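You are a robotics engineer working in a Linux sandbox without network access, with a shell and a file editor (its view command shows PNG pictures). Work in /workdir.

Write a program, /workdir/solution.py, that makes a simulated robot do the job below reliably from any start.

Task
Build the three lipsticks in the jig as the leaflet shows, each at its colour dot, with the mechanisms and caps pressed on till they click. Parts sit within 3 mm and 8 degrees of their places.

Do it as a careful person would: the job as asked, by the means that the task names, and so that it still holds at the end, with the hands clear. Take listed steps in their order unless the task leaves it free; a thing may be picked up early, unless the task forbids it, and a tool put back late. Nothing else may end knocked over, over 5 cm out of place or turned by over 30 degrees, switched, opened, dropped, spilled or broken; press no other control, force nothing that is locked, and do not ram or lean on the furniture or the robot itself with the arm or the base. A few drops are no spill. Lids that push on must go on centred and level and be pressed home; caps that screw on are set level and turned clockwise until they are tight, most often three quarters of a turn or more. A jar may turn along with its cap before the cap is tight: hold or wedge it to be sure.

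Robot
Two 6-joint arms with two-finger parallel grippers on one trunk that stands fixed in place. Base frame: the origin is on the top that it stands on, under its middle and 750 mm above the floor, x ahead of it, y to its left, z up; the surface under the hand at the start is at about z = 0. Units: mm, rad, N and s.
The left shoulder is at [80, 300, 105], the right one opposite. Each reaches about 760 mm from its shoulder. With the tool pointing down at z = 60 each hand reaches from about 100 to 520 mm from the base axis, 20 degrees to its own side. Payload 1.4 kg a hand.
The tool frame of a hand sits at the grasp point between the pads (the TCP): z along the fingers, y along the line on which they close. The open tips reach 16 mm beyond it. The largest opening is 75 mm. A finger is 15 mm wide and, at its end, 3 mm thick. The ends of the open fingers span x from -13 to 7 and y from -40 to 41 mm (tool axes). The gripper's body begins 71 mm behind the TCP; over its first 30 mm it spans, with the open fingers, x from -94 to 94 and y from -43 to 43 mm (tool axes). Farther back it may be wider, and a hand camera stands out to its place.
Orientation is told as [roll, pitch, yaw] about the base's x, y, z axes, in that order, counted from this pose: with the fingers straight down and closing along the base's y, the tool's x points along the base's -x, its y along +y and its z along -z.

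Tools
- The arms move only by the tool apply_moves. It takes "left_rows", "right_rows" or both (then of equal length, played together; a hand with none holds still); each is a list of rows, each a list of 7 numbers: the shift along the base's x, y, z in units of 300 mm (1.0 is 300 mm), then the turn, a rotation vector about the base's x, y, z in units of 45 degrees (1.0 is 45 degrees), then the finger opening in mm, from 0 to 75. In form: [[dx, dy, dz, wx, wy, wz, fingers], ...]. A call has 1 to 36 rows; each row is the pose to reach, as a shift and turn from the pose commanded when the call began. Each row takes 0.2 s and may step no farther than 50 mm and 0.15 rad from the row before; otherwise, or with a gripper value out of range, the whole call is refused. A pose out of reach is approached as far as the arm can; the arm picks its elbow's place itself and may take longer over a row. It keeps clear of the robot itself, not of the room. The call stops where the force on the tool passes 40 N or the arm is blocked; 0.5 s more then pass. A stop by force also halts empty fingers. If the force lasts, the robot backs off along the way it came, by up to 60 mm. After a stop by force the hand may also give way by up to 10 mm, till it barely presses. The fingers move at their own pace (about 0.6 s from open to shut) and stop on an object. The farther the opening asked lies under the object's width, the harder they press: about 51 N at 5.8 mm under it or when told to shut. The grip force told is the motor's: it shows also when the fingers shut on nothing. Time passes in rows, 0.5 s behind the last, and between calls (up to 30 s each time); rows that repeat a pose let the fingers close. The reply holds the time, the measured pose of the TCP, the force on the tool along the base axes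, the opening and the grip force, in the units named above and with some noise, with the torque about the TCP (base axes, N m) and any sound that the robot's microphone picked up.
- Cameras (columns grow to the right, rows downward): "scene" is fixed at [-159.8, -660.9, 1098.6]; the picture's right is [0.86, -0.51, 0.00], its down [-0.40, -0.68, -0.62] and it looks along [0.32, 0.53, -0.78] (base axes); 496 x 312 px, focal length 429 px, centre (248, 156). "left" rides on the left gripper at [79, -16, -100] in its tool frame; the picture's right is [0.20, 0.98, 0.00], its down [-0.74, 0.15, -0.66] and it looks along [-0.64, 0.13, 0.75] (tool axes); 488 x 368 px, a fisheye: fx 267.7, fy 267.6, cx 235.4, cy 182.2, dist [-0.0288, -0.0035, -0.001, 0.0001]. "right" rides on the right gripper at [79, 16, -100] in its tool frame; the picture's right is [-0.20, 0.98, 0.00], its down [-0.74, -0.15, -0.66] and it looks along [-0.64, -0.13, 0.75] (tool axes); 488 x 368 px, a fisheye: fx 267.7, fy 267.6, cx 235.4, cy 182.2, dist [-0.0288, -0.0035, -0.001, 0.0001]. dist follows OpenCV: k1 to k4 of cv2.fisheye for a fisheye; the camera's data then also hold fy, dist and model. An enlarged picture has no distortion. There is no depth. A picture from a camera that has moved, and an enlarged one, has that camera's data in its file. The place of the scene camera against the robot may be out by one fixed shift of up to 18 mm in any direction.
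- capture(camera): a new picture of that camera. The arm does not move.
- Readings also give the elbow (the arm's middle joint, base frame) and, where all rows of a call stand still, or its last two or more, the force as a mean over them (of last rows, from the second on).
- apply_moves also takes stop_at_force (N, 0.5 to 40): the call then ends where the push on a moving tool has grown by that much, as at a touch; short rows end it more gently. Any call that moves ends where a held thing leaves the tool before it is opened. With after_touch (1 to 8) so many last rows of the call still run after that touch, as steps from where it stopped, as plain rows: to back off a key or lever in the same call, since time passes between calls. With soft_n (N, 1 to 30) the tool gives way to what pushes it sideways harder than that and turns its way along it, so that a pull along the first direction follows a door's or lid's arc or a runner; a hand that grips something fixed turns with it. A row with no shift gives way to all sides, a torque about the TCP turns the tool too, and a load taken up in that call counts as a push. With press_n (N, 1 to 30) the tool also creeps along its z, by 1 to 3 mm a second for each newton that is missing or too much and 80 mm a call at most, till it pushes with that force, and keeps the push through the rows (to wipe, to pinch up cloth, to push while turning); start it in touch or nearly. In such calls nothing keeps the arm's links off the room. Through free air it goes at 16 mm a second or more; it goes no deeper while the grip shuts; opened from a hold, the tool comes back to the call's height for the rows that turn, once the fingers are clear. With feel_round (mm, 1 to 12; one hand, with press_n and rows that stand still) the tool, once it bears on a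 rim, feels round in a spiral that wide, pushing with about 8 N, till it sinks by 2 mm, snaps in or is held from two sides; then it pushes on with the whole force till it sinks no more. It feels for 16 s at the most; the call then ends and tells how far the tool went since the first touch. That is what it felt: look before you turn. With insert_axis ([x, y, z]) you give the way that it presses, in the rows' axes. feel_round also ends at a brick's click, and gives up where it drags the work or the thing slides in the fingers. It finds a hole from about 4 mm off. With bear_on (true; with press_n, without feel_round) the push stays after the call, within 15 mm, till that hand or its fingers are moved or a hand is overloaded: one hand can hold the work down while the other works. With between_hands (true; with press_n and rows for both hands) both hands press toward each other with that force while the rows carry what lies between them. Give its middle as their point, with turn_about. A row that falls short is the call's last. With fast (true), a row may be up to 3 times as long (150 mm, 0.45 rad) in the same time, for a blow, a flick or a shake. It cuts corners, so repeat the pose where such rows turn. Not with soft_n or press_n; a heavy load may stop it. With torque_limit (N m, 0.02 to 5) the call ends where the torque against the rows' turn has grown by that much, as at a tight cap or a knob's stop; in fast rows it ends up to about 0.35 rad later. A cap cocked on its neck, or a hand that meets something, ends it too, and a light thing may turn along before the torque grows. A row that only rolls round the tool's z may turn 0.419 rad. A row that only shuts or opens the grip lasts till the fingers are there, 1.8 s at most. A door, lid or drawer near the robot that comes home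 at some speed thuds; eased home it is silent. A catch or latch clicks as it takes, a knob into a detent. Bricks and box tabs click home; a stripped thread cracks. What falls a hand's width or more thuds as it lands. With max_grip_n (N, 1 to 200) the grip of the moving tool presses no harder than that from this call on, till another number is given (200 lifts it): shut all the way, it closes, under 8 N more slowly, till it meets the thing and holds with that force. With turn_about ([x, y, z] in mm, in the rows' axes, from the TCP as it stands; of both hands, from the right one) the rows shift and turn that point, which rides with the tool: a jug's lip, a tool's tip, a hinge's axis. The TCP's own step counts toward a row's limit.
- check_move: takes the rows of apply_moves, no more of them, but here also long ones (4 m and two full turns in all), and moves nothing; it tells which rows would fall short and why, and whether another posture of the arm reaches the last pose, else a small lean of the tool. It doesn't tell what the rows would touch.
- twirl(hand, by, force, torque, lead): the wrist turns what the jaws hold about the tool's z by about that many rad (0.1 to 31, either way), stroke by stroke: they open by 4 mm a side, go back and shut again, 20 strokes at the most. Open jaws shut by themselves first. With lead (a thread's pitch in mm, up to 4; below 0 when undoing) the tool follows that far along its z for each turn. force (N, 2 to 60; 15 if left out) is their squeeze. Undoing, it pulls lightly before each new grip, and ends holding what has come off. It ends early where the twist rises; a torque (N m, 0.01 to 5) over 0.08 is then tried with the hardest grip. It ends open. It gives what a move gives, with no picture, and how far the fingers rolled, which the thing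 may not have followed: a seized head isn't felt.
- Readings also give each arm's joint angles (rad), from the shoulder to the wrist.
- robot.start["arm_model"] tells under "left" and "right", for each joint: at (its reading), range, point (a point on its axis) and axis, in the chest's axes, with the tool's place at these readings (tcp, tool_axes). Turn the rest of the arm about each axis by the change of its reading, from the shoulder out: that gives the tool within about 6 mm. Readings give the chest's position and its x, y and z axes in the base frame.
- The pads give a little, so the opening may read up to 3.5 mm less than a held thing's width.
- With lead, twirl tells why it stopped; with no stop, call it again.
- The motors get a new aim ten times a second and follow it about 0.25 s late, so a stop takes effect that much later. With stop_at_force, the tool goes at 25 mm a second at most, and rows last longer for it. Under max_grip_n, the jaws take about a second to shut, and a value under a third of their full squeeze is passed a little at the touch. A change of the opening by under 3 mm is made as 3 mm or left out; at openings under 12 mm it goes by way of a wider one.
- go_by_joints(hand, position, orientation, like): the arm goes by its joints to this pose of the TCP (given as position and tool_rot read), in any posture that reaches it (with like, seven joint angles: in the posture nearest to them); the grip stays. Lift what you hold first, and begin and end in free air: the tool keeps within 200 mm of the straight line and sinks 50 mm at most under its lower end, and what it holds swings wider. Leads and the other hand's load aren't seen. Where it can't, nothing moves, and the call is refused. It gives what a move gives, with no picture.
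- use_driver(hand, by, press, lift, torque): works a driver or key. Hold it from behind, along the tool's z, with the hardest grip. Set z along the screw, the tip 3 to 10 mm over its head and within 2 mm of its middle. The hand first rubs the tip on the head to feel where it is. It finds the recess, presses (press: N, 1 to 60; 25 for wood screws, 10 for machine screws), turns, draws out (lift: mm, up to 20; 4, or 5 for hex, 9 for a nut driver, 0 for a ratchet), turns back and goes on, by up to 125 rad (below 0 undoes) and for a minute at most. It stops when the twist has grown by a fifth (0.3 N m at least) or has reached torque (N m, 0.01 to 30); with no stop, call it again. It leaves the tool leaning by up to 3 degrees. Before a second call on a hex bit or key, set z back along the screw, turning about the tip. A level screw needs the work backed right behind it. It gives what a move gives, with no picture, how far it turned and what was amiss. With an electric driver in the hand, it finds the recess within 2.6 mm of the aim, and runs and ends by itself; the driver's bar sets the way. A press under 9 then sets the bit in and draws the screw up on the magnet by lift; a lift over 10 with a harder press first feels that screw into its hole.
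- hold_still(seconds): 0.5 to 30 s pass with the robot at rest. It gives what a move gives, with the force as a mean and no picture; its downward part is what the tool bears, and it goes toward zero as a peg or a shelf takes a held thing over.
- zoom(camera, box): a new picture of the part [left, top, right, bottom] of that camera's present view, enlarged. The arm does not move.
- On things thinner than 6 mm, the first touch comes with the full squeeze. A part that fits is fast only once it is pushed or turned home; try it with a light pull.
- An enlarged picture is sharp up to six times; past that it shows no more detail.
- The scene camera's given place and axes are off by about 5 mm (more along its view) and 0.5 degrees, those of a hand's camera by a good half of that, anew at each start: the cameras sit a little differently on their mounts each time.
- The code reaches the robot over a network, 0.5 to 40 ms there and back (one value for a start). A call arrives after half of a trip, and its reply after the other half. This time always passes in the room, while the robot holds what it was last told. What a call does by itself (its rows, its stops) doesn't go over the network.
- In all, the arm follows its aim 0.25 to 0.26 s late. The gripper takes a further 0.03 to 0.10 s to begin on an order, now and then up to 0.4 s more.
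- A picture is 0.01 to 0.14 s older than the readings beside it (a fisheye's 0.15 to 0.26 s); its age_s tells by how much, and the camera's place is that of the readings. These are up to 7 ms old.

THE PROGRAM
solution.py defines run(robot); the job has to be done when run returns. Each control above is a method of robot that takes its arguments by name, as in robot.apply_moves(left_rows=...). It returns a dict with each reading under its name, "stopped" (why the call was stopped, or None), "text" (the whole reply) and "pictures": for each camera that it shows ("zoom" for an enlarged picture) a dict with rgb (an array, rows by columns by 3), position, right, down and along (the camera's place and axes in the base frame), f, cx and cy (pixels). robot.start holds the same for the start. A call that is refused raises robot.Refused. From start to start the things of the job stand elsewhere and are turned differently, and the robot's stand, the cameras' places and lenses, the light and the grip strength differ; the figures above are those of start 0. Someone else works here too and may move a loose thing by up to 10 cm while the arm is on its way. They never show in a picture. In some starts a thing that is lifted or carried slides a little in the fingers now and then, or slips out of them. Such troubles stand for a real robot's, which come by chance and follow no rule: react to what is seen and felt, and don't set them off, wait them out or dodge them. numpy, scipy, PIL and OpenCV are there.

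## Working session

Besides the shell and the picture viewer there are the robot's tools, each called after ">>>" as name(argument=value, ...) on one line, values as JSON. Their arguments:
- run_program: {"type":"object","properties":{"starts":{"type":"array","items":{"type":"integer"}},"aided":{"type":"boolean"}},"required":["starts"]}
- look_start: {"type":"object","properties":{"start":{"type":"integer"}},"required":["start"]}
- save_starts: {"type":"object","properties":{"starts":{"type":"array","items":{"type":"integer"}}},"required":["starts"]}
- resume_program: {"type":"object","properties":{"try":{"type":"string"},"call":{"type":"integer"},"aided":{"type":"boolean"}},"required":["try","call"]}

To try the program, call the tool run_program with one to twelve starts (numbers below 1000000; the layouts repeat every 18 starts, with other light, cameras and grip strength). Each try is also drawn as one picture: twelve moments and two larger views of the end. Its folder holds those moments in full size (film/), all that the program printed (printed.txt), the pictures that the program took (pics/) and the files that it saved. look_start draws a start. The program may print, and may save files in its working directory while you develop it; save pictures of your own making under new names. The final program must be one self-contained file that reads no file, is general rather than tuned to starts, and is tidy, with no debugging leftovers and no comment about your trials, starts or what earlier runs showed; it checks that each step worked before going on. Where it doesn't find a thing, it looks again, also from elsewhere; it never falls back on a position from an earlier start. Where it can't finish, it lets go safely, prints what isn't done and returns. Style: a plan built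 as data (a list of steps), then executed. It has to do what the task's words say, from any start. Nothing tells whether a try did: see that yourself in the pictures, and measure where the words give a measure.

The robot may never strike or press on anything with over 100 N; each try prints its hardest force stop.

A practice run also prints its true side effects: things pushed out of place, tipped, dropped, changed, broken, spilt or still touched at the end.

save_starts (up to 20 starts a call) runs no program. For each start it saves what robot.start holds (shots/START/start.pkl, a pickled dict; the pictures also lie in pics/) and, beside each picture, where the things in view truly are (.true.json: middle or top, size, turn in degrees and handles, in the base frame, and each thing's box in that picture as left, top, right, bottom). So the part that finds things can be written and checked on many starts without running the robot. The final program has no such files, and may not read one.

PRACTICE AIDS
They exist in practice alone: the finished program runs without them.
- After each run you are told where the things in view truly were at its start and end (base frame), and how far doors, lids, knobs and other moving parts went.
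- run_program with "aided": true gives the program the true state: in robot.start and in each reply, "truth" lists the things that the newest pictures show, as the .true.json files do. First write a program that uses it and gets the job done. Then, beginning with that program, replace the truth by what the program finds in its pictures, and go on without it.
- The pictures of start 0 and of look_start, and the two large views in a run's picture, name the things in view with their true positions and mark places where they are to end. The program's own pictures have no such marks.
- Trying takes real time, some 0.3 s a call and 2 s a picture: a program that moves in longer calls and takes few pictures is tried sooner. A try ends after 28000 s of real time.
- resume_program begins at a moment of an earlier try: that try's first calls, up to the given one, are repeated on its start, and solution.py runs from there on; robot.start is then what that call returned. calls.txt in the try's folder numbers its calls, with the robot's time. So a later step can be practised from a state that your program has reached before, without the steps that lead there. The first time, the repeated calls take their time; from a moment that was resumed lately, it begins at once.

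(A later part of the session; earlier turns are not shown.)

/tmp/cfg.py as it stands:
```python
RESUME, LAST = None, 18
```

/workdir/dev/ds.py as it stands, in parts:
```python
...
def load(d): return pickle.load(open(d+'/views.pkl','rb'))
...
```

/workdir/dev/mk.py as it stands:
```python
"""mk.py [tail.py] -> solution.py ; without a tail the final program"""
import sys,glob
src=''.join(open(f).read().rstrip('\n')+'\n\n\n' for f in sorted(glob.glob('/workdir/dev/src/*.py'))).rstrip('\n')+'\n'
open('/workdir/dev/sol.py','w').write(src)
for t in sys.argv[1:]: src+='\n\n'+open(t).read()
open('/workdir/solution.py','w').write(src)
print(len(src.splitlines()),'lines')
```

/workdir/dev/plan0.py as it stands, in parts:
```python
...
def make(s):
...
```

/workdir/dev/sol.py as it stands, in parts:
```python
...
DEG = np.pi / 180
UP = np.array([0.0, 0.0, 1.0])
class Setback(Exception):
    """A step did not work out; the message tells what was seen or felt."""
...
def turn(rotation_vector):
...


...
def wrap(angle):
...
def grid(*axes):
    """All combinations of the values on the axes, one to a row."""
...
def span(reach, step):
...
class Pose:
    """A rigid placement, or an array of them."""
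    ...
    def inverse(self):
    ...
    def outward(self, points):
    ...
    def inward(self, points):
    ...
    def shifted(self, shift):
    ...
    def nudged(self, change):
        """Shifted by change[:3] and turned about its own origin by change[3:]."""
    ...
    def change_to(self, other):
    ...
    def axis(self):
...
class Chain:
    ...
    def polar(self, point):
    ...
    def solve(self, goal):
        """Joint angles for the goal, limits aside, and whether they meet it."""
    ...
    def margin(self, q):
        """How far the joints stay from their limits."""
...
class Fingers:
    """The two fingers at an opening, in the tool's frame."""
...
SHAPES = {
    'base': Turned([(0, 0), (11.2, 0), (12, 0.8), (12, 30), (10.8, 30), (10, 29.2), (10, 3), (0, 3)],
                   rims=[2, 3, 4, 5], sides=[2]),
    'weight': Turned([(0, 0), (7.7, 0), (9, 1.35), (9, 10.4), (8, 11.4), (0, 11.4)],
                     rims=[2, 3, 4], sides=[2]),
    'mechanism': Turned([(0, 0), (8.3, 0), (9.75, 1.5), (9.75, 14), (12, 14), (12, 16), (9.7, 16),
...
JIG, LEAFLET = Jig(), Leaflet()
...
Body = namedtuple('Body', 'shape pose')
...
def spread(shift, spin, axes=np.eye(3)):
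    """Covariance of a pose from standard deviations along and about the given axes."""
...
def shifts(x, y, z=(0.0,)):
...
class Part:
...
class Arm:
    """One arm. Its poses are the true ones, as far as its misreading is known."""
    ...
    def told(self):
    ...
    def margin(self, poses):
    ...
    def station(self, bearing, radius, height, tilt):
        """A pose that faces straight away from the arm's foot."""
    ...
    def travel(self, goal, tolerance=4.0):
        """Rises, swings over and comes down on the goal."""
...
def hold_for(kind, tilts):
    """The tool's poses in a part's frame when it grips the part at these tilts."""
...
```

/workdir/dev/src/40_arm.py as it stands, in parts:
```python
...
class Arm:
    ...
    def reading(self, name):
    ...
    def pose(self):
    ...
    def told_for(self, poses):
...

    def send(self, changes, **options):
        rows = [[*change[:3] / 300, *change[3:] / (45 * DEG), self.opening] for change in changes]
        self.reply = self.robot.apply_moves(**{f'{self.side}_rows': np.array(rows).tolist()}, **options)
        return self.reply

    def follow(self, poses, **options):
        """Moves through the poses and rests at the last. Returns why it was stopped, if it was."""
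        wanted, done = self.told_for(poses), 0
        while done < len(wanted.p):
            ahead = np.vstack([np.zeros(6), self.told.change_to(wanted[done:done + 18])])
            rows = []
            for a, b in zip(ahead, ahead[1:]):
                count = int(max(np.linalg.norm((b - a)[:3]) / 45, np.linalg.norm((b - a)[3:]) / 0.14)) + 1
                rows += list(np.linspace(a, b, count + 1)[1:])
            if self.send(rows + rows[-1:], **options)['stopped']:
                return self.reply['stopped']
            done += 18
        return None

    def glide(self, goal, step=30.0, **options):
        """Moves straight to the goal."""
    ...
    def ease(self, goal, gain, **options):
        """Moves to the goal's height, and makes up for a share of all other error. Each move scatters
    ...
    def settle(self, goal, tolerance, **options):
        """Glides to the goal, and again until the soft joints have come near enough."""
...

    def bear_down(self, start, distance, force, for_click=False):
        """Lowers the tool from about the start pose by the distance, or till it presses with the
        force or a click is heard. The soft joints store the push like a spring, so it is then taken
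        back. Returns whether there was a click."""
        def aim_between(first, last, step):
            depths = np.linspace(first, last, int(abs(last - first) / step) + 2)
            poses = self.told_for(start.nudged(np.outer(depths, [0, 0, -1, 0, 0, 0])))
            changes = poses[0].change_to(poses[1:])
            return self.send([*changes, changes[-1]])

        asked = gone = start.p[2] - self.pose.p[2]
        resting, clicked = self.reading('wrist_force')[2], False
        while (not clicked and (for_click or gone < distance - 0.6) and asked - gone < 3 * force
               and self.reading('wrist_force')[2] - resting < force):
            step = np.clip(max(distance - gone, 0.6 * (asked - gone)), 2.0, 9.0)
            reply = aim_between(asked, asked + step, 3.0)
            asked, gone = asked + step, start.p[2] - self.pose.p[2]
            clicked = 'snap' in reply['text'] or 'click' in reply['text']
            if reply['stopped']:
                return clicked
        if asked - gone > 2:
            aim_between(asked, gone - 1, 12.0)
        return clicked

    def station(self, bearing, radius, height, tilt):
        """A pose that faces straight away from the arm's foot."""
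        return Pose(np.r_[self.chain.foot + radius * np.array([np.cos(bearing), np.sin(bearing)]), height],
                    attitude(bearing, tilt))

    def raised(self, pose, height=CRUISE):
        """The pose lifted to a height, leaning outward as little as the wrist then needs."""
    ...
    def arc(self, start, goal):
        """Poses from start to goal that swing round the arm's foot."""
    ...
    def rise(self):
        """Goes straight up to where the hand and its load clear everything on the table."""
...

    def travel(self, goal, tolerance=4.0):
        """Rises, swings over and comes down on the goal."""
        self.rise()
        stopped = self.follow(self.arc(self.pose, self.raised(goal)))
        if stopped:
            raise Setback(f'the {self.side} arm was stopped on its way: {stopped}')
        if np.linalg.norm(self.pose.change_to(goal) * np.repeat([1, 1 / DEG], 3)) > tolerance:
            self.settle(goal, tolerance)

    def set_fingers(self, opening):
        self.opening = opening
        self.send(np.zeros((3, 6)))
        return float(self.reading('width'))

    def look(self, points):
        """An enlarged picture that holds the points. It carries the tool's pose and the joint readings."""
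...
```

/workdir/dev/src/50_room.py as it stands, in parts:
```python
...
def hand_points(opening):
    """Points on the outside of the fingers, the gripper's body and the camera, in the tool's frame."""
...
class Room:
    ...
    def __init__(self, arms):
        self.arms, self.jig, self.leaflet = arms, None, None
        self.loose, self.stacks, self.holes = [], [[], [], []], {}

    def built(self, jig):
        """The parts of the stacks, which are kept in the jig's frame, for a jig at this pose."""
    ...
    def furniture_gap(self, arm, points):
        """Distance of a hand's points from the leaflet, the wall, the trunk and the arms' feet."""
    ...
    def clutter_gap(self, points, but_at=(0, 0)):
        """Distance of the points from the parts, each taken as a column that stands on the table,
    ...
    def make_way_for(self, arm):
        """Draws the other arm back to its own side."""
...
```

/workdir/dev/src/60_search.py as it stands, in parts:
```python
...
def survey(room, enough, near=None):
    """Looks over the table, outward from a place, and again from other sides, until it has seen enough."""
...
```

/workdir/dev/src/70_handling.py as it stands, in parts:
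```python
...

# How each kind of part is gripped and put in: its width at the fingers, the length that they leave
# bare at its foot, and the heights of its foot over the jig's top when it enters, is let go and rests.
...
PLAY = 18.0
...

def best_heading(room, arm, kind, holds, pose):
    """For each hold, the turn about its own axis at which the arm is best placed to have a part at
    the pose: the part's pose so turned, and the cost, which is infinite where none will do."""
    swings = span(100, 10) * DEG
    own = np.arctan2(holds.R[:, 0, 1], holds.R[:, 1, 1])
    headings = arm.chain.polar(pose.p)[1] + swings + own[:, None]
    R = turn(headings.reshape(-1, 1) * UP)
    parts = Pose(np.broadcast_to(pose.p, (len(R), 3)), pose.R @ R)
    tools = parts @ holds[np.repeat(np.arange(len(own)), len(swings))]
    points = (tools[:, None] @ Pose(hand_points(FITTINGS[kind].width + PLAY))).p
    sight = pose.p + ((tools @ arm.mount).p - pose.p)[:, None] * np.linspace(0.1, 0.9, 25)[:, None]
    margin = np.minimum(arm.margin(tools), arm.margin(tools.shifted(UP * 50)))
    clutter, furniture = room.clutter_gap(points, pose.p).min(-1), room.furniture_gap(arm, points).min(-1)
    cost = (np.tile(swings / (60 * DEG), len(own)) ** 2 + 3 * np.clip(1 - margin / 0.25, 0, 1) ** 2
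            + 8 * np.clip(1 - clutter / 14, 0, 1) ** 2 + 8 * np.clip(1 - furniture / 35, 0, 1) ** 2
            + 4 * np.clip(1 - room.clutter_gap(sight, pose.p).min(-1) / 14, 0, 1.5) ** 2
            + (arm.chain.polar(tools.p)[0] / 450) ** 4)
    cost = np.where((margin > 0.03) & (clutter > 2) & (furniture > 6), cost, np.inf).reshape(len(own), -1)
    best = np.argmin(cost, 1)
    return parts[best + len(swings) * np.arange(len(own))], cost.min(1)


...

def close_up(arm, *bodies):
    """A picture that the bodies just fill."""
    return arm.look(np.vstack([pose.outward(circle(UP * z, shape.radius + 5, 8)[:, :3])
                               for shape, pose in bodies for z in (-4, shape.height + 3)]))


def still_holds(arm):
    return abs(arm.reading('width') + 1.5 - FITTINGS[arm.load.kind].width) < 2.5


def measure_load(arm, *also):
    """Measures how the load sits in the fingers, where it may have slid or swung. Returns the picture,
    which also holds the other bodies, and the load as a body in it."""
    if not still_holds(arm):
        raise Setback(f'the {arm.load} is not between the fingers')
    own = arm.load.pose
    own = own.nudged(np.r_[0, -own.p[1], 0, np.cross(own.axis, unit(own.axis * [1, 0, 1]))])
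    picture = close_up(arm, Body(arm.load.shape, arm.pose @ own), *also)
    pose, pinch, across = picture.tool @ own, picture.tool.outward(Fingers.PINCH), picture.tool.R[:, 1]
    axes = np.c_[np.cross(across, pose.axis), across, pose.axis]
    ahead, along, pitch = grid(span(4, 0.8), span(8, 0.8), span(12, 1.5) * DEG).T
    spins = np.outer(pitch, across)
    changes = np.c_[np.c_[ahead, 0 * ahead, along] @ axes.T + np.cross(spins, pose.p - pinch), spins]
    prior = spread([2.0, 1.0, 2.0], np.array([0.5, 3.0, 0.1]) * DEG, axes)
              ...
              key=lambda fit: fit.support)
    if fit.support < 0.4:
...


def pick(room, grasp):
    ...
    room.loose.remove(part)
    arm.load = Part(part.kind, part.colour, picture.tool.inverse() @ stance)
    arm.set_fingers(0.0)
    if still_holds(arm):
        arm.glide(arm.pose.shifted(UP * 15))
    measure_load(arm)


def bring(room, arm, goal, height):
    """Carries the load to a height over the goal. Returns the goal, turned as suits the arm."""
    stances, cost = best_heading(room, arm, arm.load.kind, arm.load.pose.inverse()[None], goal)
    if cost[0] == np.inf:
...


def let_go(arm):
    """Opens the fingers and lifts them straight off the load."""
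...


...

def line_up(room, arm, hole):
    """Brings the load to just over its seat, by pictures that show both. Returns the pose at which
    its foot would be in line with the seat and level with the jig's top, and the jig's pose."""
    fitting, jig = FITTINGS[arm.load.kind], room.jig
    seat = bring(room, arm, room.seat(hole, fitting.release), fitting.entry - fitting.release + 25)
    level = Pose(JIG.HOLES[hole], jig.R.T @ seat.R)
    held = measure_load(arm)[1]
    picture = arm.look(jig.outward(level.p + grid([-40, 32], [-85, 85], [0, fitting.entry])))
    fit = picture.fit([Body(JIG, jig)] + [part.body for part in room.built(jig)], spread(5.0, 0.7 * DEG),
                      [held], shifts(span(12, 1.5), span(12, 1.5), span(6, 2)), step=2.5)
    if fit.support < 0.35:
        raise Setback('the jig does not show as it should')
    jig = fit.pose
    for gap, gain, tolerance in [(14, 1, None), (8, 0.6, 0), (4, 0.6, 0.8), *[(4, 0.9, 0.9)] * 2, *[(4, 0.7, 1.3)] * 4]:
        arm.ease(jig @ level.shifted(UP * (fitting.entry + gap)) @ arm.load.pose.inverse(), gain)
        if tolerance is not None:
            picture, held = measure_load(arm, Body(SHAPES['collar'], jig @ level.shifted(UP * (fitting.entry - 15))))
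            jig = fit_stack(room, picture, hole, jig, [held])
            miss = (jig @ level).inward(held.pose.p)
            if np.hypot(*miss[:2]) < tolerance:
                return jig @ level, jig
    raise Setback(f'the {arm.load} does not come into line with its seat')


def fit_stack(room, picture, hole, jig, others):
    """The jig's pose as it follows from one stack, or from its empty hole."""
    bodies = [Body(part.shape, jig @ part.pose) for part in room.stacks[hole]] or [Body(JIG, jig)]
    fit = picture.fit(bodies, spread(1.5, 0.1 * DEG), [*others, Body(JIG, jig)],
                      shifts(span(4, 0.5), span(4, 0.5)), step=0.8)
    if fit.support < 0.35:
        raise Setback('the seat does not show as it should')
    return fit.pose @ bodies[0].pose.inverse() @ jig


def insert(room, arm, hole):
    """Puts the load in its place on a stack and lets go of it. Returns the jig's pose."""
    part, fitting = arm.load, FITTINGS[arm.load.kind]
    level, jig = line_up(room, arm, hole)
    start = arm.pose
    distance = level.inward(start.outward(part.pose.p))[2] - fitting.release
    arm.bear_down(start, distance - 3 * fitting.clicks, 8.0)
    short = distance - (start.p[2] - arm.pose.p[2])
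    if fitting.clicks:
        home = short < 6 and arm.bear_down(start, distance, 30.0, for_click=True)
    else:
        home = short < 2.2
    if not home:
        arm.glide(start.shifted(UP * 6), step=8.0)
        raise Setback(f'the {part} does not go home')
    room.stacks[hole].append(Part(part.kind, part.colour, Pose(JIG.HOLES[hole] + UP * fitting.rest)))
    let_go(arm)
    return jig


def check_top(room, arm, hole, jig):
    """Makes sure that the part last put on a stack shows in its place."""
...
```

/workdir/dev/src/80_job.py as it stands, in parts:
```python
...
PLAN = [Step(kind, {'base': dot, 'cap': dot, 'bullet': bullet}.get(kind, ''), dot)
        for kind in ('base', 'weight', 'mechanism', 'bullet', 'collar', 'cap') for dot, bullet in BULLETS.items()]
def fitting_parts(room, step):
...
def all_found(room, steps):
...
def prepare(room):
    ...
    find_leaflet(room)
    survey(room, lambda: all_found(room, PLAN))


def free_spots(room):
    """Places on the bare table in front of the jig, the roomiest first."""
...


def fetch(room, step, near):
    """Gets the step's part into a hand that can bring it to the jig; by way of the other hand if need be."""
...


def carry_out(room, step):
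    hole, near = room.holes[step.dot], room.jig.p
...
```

View /tmp/m.png

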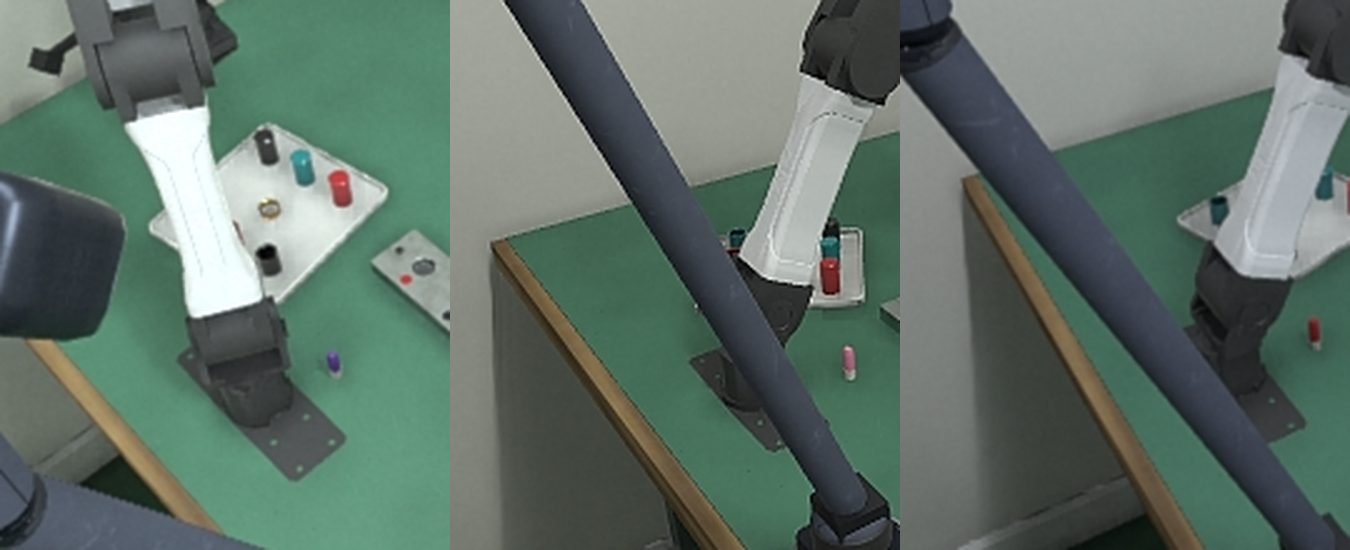

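```bash
cd /workdir; cat > dev/tail_near.py <<'E'
import pickle
def run(robot):
    arm = Arm(robot, 'left'); out = []
    arm.travel(arm.station(0.0, 260, 150, 10*DEG), tolerance=20)
    for r in (65, 80, 95, 115):
        for tilt in np.arange(-40, 41, 10):
            for swing in (0, 30, 60, 90, 115, -60, -90):
                part = Pose([60 + r, 300, 0], turn(UP*swing*DEG))
                goal = part @ hold_for('bullet', np.array([tilt*DEG]))[0]
                q, ok = arm.chain.solve(goal); m = arm.chain.margin(q) if ok else -9
                if m < 0: out.append((r, tilt, swing, m, None)); continue
                poses = [Pose([300, 300, 60], goal.R), goal]
                rows = [[*c[:3]/300, *c[3:]/(45*DEG), 30] for c in (arm.told.change_to(p) for p in poses)]
                t = robot.check_move(left_rows=np.array(rows).tolist())['text']
                out.append((r, tilt, swing, m, t))
    pickle.dump(out, open('near.pkl', 'wb'))
E
python dev/mk.py dev/tail_near.py
```

```text
1349 lines
```

>>> run_program(starts=[0], aided=true)

```text
start 0: the program ran to its end; ended at 5 s after 215 calls; force stops 0; side effects: none; picture: runs/022_start0/film.png
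truly, at the start (base frame, mm): red lipstick base middle [263.0, 261.0, 19.0], turned -83.0 degrees; steel weight middle [297.0, -213.0, 10.0], turned -98.0 degrees; pink dummy bullet middle [173.0, 22.0, 20.0], turned 167.0 degrees; gold collar middle [322.0, 269.0, 9.0], turned -83.0 degrees; black lipstick base middle [270.0, 206.0, 19.0], turned -83.0 degrees; steel weight middle [290.0, -269.0, 10.0], turned -98.0 degrees; red dummy bullet middle [342.0, 87.0, 20.0], turned -16.0 degrees; gold collar middle [357.0, -221.0, 9.0], turned -98.0 degrees; teal lipstick base middle [256.0, 317.0, 19.0], turned -83.0 degrees; steel weight middle [282.0, -324.0, 10.0], turned -98.0 degrees; purple dummy bullet middle [104.0, -56.0, 20.0], turned 85.0 degrees; gold collar middle [342.0, -332.0, 9.0], turned -98.0 degrees; silver mechanism middle [416.0, -229.0, 31.0], turned -98.0 degrees; red lipstick cap middle [389.0, 220.0, 24.0], turned -83.0 degrees; silver mechanism middle [409.0, -285.0, 31.0], turned -98.0 degrees; black lipstick cap middle [375.0, 332.0, 24.0], turned -83.0 degrees
truly, at the end (base frame, mm): red lipstick base middle [263.0, 261.0, 19.0], turned -83.0 degrees; steel weight middle [297.0, -213.0, 10.0], turned -98.0 degrees; pink dummy bullet middle [173.0, 22.0, 20.0], turned 167.0 degrees; gold collar middle [322.0, 269.0, 9.0], turned -83.0 degrees; black lipstick base middle [270.0, 206.0, 19.0], turned -83.0 degrees; steel weight middle [290.0, -269.0, 10.0], turned -98.0 degrees; red dummy bullet middle [342.0, 87.0, 20.0], turned -16.0 degrees; gold collar middle [357.0, -221.0, 9.0], turned -98.0 degrees; teal lipstick base middle [256.0, 317.0, 19.0], turned -83.0 degrees; steel weight middle [282.0, -324.0, 10.0], turned -98.0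 degrees; purple dummy bullet middle [104.0, -56.0, 20.0], turned 85.0 degrees; gold collar middle [342.0, -332.0, 9.0], turned -98.0 degrees; silver mechanism middle [416.0, -229.0, 31.0], turned -98.0 degrees; red lipstick cap middle [389.0, 220.0, 24.0], turned -83.0 degrees; silver mechanism middle [409.0, -285.0, 31.0], turned -98.0 degrees; black lipstick cap middle [375.0, 332.0, 24.0], turned -83.0 degrees
```

```bash
cd /workdir; python - <<'E'
import pickle,collections,re
o=pickle.load(open('runs/022_start0/near.pkl','rb'))
print(collections.Counter(re.sub(r'[-\d.]+','#',t) for *_,t in o if t))
for r in (65,80,95,115):
    print('r',r)
    for tilt in range(-40,41,10):
        print('%4d'%tilt,*[('   .   ' if t is None else '%4.2f%-3s'%(m,'ok' if 'short' not in t else 'X')) for rr,tt,s,m,t in o if rr==r and tt==tilt])
E
```

```text
Counter({"left hand would fall short: row # (row #: the arm would meet the robot's body; short by # mm and # rad; no clear posture reaches the last pose from here)": 107, "left hand would fall short: row # (row #: the arm would meet the robot's body; short by # mm and # rad; no clear posture reaches the last pose from here; it does with the tool turned by [#, #, #] rad about the base axes)": 65, 'every row is in reach': 33, 'left hand would fall short: row # (row #: joint # at its end (# is at the shoulder); short by # mm and # rad; another posture of the arm reaches the last pose)': 5, 'left hand would fall short: row #, # (row #: joint # at its end (# is at the shoulder); short by # mm and # rad; another posture of the arm reaches the last pose)': 2, 'left hand would fall short: row #, # (row #: joint # at its end (# is at the shoulder); short by # mm and # rad; no clear posture reaches the last pose from here; it does with the tool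 turned by [#, #, #] rad about the base axes)': 1})
r 65
 -40 0.24X   0.25X   0.28X   0.30X   0.31X   0.28X   0.30X  
 -30 0.29X   0.29ok  0.30X   0.30X   0.27X   0.30X   0.30X  
 -20 0.32X   0.32X   0.32X   0.29X   0.22X   0.32X   0.29X  
 -10 0.34X   0.34X   0.31X   0.26X   0.18X   0.31X   0.26X  
   0 0.35X   0.33X   0.29X   0.23X   0.15X   0.29X   0.23X  
  10 0.31X   0.30X   0.25X   0.17X   0.10X   0.25X   0.17X  
  20 0.26X   0.23X   0.15X   0.09X      .    0.15X   0.09X  
  30 0.09X   0.02X   0.02X      .       .    0.02X      .   
  40    .       .       .       .       .       .       .   
r 80
 -40 0.23X   0.24X   0.28ok  0.32X   0.33X   0.28X   0.32X  
 -30 0.29X   0.29ok  0.31ok  0.32X   0.30X   0.31X   0.32X  
 -20 0.34X   0.34ok  0.34X   0.32X   0.26X   0.34X   0.32X  
 -10 0.37X   0.37ok  0.35X   0.31X   0.23X   0.35X   0.30X  
   0 0.39X   0.38X   0.35X   0.28X   0.21X   0.35X   0.28X  
  10 0.38X   0.36X   0.31X   0.23X   0.16X   0.31X   0.23X  
  20 0.35X   0.31X   0.24X   0.16X      .    0.24X   0.16X  
  30 0.17X   0.18X   0.12X      .       .    0.12X      .   
  40    .       .       .       .       .       .       .   
r 95
 -40 0.21X   0.23X   0.28ok  0.33X   0.35X   0.28ok  0.33X  
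 -30 0.28ok  0.29ok  0.32ok  0.35X   0.33X   0.32ok  0.35X  
 -20 0.34X   0.35ok  0.36ok  0.35X   0.31X   0.36X   0.35X  
 -10 0.40X   0.40ok  0.38X   0.35X   0.28X   0.38X   0.35X  
   0 0.44X   0.43ok  0.39X   0.33X   0.26X   0.39X   0.33X  
  10 0.43X   0.43X   0.37X   0.29X   0.16X   0.37X   0.29X  
  20 0.37X   0.38X   0.32X   0.22X      .    0.31X   0.22X  
  30 0.26X   0.31X   0.22X      .       .    0.22X      .   
  40    .    0.10X      .       .       .       .       .   
r 115
 -40 0.18X   0.20X   0.27ok  0.35ok  0.40X   0.27ok  0.35ok 
 -30 0.27ok  0.28ok  0.33ok  0.38X   0.38X   0.33ok  0.38X  
 -20 0.35ok  0.36ok  0.38ok  0.40X   0.37X   0.38ok  0.40X  
 -10 0.42X   0.42ok  0.42ok  0.40X   0.36X   0.42ok  0.40X  
   0 0.48X   0.47ok  0.45X   0.39X   0.33X   0.45X   0.39X  
  10 0.47X   0.47ok  0.44X   0.36X   0.14X   0.44X   0.36X  
  20 0.39X   0.40X   0.40X   0.29X      .    0.40X   0.29X  
  30 0.31X   0.35X   0.33X      .       .    0.33X      .   
  40 0.08X   0.31X   0.15X      .       .    0.15X      .   
```

```bash
cd /workdir
python - <<'E'
import re
p='dev/src/40_arm.py';s=open(p).read()
old=s[s.index('    def send(self'):s.index('    def follow(self')]
new='''    def rows(self, changes):
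        rows = [[*change[:3] / 300, *change[3:] / (45 * DEG), self.opening] for change in changes]
        return {f'{self.side}_rows': np.array(rows).tolist()}

    def send(self, changes, **options):
        self.reply = self.robot.apply_moves(**self.rows(changes), **options)
        return self.reply

'''
s=s.replace(old,new)
old=s[s.index('    def bear_down(self'):s.index('    def station(self')]
new='''    def bear_down(self, start, distance, force, for_click=False):
        """Lowers the tool from about the start pose by the distance, or till it presses with the
        force or a click is heard. The soft joints store the push like a spring, so it is then taken
        back. Returns how far the tool got and whether there was a click."""
        def aim_between(first, last, error=np.zeros(6)):
            depths = np.linspace(first, last, int(abs(last - first) / 3) + 2)
            poses = self.told_for(start.nudged(np.outer(depths, [0, 0, -1, 0, 0, 0])))
            changes = poses[0].change_to(poses[1:]) + error
            return self.send([*changes, changes[-1]])

        aside = self.pose.change_to(start) * [1, 1, 0, 0, 0, 0]
        asked = gone = start.p[2] - self.pose.p[2]
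        resting, clicked, stopped = self.reading('wrist_force')[2], False, None
        while (not (clicked or stopped) and (for_click or gone < distance - 0.6) and asked - gone < 2.8 * force + 5
               and self.reading('wrist_force')[2] - resting < force):
            step = np.clip(max(distance - gone, 0.6 * (asked - gone)), 2.0, 9.0)
            reply = aim_between(asked, asked + step, aside * (not for_click))
            asked, gone, aside = asked + step, start.p[2] - self.pose.p[2], 0 * aside
            clicked, stopped = 'snap' in reply['text'] or 'click' in reply['text'], reply['stopped']
        if asked - gone > 4 and not stopped:
            aim_between(asked, gone + 2.5)
        return gone, clicked

'''
s=s.replace(old,new)
old=s[s.index('    def travel(self'):s.index('    def set_fingers(self')]
new='''    def swing_over(self, goal):
        """Rises and swings to over the goal, or to the goal itself if that is high enough."""
        self.rise()
        stopped = self.follow(self.arc(self.pose, self.raised(goal)))
        if stopped:
            raise Setback(f'the {self.side} arm was stopped on its way: {stopped}')

    def travel(self, goal):
        """Rises, swings over and comes down on the goal."""
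        self.swing_over(goal)
        self.settle(goal, 4.0)

    def may_travel(self, goal):
        """Whether the way to the goal is clear of the robot's own body, as read and as it truly is."""
        way = self.told_for(self.arc(self.raised(self.pose), self.raised(goal)))
        poses = [*(way[k] for k in range(len(way.p))[::-2][::-1]), self.told_for(goal), goal]
        return 'body' not in self.robot.check_move(**self.rows(map(self.told.change_to, poses)))['text']

'''
s=s.replace(old,new)
open(p,'w').write(s)
for p in ('dev/src/50_room.py','dev/src/55_calibration.py','dev/src/60_search.py'):
    s=open(p).read()
    s=re.sub(r'\.travel\((.*), tolerance=\d+\)',r'.swing_over(\1)',s)
    open(p,'w').write(s)

p='dev/src/70_handling.py';s=open(p).read()
old=s[s.index('def best_heading('):s.index('def close_up(')]
new='''def placements(room, arm, kind, holds, pose):
    """A part at the pose, turned about its own axis in all ways, and for each hold and turn what
    it costs the arm to be there. The cost is infinite where it cannot be."""
    stances = pose @ Pose(np.zeros((36, 3)), turn(np.outer(np.arange(36) * 10 * DEG, UP)))
    tools = stances[None] @ holds[:, None]
    across = tools.R[..., 1]
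    swing = wrap(np.arctan2(-across[..., 0], across[..., 1]) - arm.chain.polar(pose.p)[1])
    costs = np.full(swing.shape, np.inf)
    fair = (abs(swing) < 110 * DEG) & (tools.axis[..., 2] < -0.5) & (arm.chain.polar(tools.p)[0] < 660)
    if fair.any():
        tools = tools[fair]
        points = (tools[:, None] @ Pose(hand_points(FITTINGS[kind].width + PLAY))).p
        sight = pose.p + ((tools @ arm.mount).p - pose.p)[:, None] * np.linspace(0.1, 0.9, 25)[:, None]
        margin = np.minimum(arm.margin(tools), arm.margin(tools.shifted(UP * 50)))
        clutter, furniture = room.clutter_gap(points, pose.p).min(-1), room.furniture_gap(arm, points).min(-1)
        cost = ((swing[fair] / (60 * DEG)) ** 2 + 3 * np.clip(1 - margin / 0.25, 0, 1) ** 2
                + 8 * np.clip(1 - clutter / 14, 0, 1) ** 2 + 8 * np.clip(1 - furniture / 35, 0, 1) ** 2
                + 4 * np.clip(1 - room.clutter_gap(sight, pose.p).min(-1) / 14, 0, 1.5) ** 2
                + (arm.chain.polar(tools.p)[0] / 450) ** 4)
        costs[fair] = np.where((margin > 0.03) & (clutter > 2) & (furniture > 6), cost, np.inf)
    return stances, costs


Grasp = namedtuple('Grasp', 'cost arm part stance hold')


def grasps(room, part, goal):
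    """The ways for either arm to take a part so that it can then bring it to the goal."""
    tilts, options = span(40, 5) * DEG, []
    holds = hold_for(part.kind, tilts)
    for arm in room.arms:
        stances, costs = placements(room, arm, part.kind, holds, part.pose)
        later = placements(room, arm, part.kind, holds, goal)[1].min(1) + ((tilts - 8 * DEG) / (20 * DEG)) ** 2
        options += [Grasp(cost, arm, part, stances[j], holds[i])
                    for (i, j), cost in np.ndenumerate(costs + later[:, None]) if cost < np.inf]
    return options


def best_allowed(room, options):
    """The cheapest of the grasps that keeps clear of the robot itself, if one does."""
    for grasp in sorted(options, key=lambda grasp: grasp.cost)[:60]:
        room.make_way_for(grasp.arm)
        if grasp.arm.may_travel(grasp.stance @ grasp.hold):
            return grasp
    return None


'''
s=s.replace(old,new)
old=s[s.index('def still_holds('):s.index('def measure_load(')]
new='''def still_holds(arm):
    return arm.reading('width') > 3


'''
s=s.replace(old,new)
s=s.replace('''    arm.load = Part(part.kind, part.colour, picture.tool.inverse() @ stance)
    arm.set_fingers(0.0)
    if still_holds(arm):
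        arm.glide(arm.pose.shifted(UP * 15))
    measure_load(arm)
''','''    arm.load = Part(part.kind, part.colour, picture.tool.inverse() @ stance)
    if abs(arm.set_fingers(0.0) + 1.5 - fitting.width) > 2.5:
        let_go(arm)
        raise Setback(f'the fingers did not close on the {part}')
    arm.glide(arm.pose.shifted(UP * 15))
    measure_load(arm)
''')
old=s[s.index('    stances, cost = best_heading(room, arm, arm.load.kind'):s.index('def let_go(')]
new='''    hold = arm.load.pose.inverse()
    stances, (costs,) = placements(room, arm, arm.load.kind, hold[None], goal)
    for k in np.argsort(costs):
        if costs[k] < np.inf and arm.may_travel(stances[k] @ hold):
            arm.travel(stances[k].shifted(UP * height) @ hold)
            return stances[k]
    raise Setback(f'the {arm.load} sits in the fingers so that it cannot be put in its place')


'''
s=s.replace(old,new)
old=s[s.index('def line_up('):s.index('def fit_stack(')]
new='''def line_up(room, arm, hole):
    """Brings the load to just over its seat, by pictures that show both. It only ever goes down,
    since the joints jump aside when they reverse. Returns the jig's pose, and where the load's foot
    is from the middle of the hole's mouth."""
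    fitting, jig, mouth = FITTINGS[arm.load.kind], room.jig, JIG.HOLES[hole]
    upright = bring(room, arm, room.seat(hole, fitting.release), fitting.entry - fitting.release + 27).R
    held = measure_load(arm)[1]
    picture = arm.look(jig.outward(mouth + grid([-40, 32], [-85, 85], [0, fitting.entry])))
    fit = picture.fit([Body(JIG, jig)] + [part.body for part in room.built(jig)], spread(5.0, 0.7 * DEG),
                      [held], shifts(span(12, 1.5), span(12, 1.5), span(6, 2)), step=2.5)
    if fit.support < 0.35:
        raise Setback('the jig does not show as it should')
    jig = fit.pose

    def hover(gap, gain):
        arm.ease(Pose(jig.outward(mouth + UP * (fitting.entry + gap)), upright) @ arm.load.pose.inverse(), gain)

    for _ in range(4):
        hover(17, 1.0)
        gap = 17
        while gap > 5.5:
            hover(min(gap - 2.5, max(gap - 6, 3.5)), 0.6)
            picture, held = measure_load(arm, Body(SHAPES['collar'], jig @ Pose(mouth + UP * (fitting.entry - 15))))
            jig = fit_stack(room, picture, hole, jig, [held])
            foot = held.pose.p - jig.outward(mouth)
            gap = foot[2] - fitting.entry
        if np.hypot(*foot[:2]) < 1.2:
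            return jig, foot
        hover(22, 0.0)
    raise Setback(f'the {arm.load} does not come into line with its seat')


'''
s=s.replace(old,new)
old=s[s.index('def insert('):s.index('def check_top(')]
new='''def insert(room, arm, hole):
    """Puts the load in its place on a stack and lets go of it. Returns the jig's pose."""
    part, fitting = arm.load, FITTINGS[arm.load.kind]
    jig, foot = line_up(room, arm, hole)
    start = arm.pose.shifted(foot * [-0.6, -0.6, 0])
    bare = part.pose.inward([Fingers.TIP, Fingers.FLARE[0]])[:, 2].min()
    distance = foot[2] - max(fitting.release, fitting.ledge - bare + 0.5)
    home = arm.bear_down(start, distance - 3 * fitting.clicks, 8.0)[0] > distance - (6.0 if fitting.clicks else 1.6)
    if home and fitting.clicks:
        home = arm.bear_down(start, distance, 30.0, for_click=True)[1]
    if not home:
        arm.glide(start.shifted(UP * 6), step=8.0)
        raise Setback(f'the {part} does not go home')
    room.stacks[hole].append(Part(part.kind, part.colour, Pose(JIG.HOLES[hole] + UP * fitting.rest)))
    let_go(arm)
    return jig


'''
s=s.replace(old,new)
old=s[s.index('# How each kind'):s.index('PLAY =')]
new='''# How each kind of part is gripped and put in: its width at the fingers and the length that they
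# leave bare at its foot; then, over the jig's top, the height of the ledge that would stop the
# fingers and those of the part's foot when it enters, is let go and rests.
Fitting = namedtuple('Fitting', 'width bare ledge entry release rest clicks')
FITTINGS = {
    'base': Fitting(24.0, 14.5, 0.0, 0.0, -12.0, -12.0, False),
    'weight': Fitting(18.0, 4.5, 18.0, 18.0, 13.0, -9.0, False),
    'mechanism': Fitting(16.8, 33.0, 0.0, 18.0, 4.0, 4.0, True),
    'bullet': Fitting(11.6, 21.0, 58.0, 58.0, 38.0, 25.0, False),
    'collar': Fitting(24.0, 2.5, 0.0, 63.0, 20.0, 20.0, False),
    'cap': Fitting(24.0, 13.0, 0.0, 63.0, 29.0, 29.0, True),
}
'''
s=s.replace(old,new)
open(p,'w').write(s)

p='dev/src/80_job.py';s=open(p).read()
old=s[s.index('def free_spots('):s.index('def carry_out(')]
new='''def free_spots(room, near):
    """Places on the bare table between the robot and the jig, the nearest first."""
    places = grid([135, 165, 195, 225], room.jig.p[1] + span(360, 30), [0])
    x, y, _ = room.jig.inward(places).T
    free = (room.clutter_gap(places) > 35) & ((x < -70) | (abs(y) > 150))
    for centre, radius in [(place, 70) for place in room.trays] + [(arm.chain.foot, 170) for arm in room.arms]:
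        free &= np.linalg.norm(places[:, :2] - centre[:2], axis=1) > radius
    return [Pose(place) for place in sorted(places[free], key=lambda place: np.linalg.norm(place - near))]


def choose_grasp(room, step, near):
    """How to take the step's part, and where to put it down first if it cannot go straight to the jig."""
    if not fitting_parts(room, step):
        survey(room, lambda: fitting_parts(room, step), near)
    parts = fitting_parts(room, step)
    if not parts:
        raise Setback('the part is nowhere to be seen')
    seat = room.seat(room.holes[step.dot], FITTINGS[step.kind].release)
    grasp = best_allowed(room, [grasp for part in parts for grasp in grasps(room, part, seat)])
    if grasp:
        return grasp, None
    for part in parts:
        for spot in free_spots(room, part.pose.p):
            if grasps(room, Part(part.kind, part.colour, spot), seat):
                grasp = best_allowed(room, grasps(room, part, spot))
                if grasp:
                    return grasp, spot
    raise Setback(f'neither arm can get at the {parts[0]}')


'''
s=s.replace(old,new).replace('fetch(room, step, near)','choose_grasp(room, step, near)')
s=s.replace('''    survey(room, lambda: all_found(room, PLAN))
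''','''    survey(room, lambda: all_found(room, PLAN))
    room.trays = [part.pose.p for part in room.loose if part.kind != 'bullet']
''')
open(p,'w').write(s)
p='dev/src/50_room.py';s=open(p).read()
s=s.replace("self.loose, self.stacks, self.holes = [], [[], [], []], {}","self.loose, self.trays, self.stacks, self.holes = [], [], [[], [], []], {}")
open(p,'w').write(s)
E
grep -n "travel\|swing_over" dev/src/*.py | cut -c1-150; python dev/mk.py dev/tail_rec.py /tmp/cfg.py dev/tail_go.py
cat > dev/plan1.py <<'E'
from plan0 import *
for s in [int(a) for a in sys.argv[1:]] or range(18):
    room=make(s);room.trays=[p.pose.p for p in room.loose if p.kind!='bullet'];out=[];t=time.time()
    for step in PLAN:
        hole=room.holes[step.dot];seat=room.seat(hole,FITTINGS[step.kind].release)
        c=[g for p in fitting_parts(room,step) for g in grasps(room,p,seat)]
        if c:
            g=min(c,key=lambda g:g.cost);room.loose.remove(g.part)
            out.append('%s%d:%.0f'%(g.arm.side[0],round(np.degrees(np.arctan2(g.hold.R[0,2],-g.hold.R[2,2]))),g.cost))
        else:
            out.append('?')
            for p in fitting_parts(room,step):
                S=free_spots(room,p.pose.p);G=sorted(grasps(room,p,S[0]),key=lambda g:g.cost)
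                out.append(f'[{len(S)} spots {S[0].p[:2]} {len(G)} '+' '.join('%d/%d'%(round(np.degrees(np.arctan2(g.hold.R[0,2],-g.hold.R[2,2]))),np.degrees(wrap(np.arctan2(g.stance.R[1,0],g.stance.R[0,0])-g.arm.chain.polar(p.pose.p)[1]))) for g in G[:12])+']')
        room.stacks[hole].append(Part(step.kind,step.colour,Pose(JIG.HOLES[hole]+UP*FITTINGS[step.kind].rest)))
    print(s,*out,'%.0fs'%(time.time()-t),flush=True)
E
cd dev; export OMP_NUM_THREADS=1 OPENBLAS_NUM_THREADS=1; python plan1.py 1 4 12 16 17 9
```

```text
dev/src/40_arm.py:178:    def swing_over(self, goal):
dev/src/40_arm.py:185:    def travel(self, goal):
dev/src/40_arm.py:187:        self.swing_over(goal)
dev/src/40_arm.py:190:    def may_travel(self, goal):
dev/src/50_room.py:98:            other.swing_over(rest)
dev/src/55_calibration.py:66:            arm.swing_over(arm.station(bearing * arm.inward, 210, 190, 15 * DEG))
dev/src/55_calibration.py:79:                arm.swing_over(pose)
dev/src/60_search.py:9:    arm.swing_over(arm.station(bearing, 230, 230, 50 * DEG))
dev/src/60_search.py:26:    arm.swing_over(pose)
dev/src/70_handling.py:67:        if grasp.arm.may_travel(grasp.stance @ grasp.hold):
dev/src/70_handling.py:110:    arm.travel((stance @ hold).shifted(UP * max(0.0, 68 - stance.p[2] - fitting.bare)))
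dev/src/70_handling.py:141:        if costs[k] < np.inf and arm.may_travel(stances[k] @ hold):
dev/src/70_handling.py:142:            arm.travel(stances[k].shifted(UP * height) @ hold)
1466 lines
1 l10:0 l5:0 l10:0 l10:0 l10:0 l10:1 l10:0 l10:0 l10:1 l10:0 l0:6 l10:0 l10:0 l15:0 l10:1 l10:0 l10:1 l10:0 8s
4 l10:1 l10:1 l15:2 r5:1 r5:0 r5:0 r10:1 r10:0 r10:0 r15:1 l15:2 r-10:11 r10:1 r10:0 l20:2 l10:1 l15:1 l20:2 9s
12 l5:0 l5:0 l10:0 l10:0 l10:0 l10:0 l10:0 l10:1 l10:1 l0:4 l10:0 l10:0 l10:0 l10:0 l10:1 l10:0 l5:0 l10:0 8s
16 l5:0 l10:1 l10:0 l10:1 l10:1 l10:1 l15:1 l20:2 l25:3 l15:2 l10:1 l-10:10 l15:0 l10:1 l15:2 l10:0 l10:0 l10:0 9s
17 l10:1 l10:1 l15:2 r5:1 r5:0 r5:0 r10:1 r10:0 r10:0 r20:4 l40:9 r10:0 l10:1 r10:0 r10:0 l10:1 l15:1 l20:2 8s
9 l10:0 l10:0 l5:1 r15:1 r10:1 r10:1 r15:1 r10:1 r10:1 l10:0 l10:1 l15:4 l10:0 r10:1 r10:1 l10:1 l10:1 l10:1 9s
```

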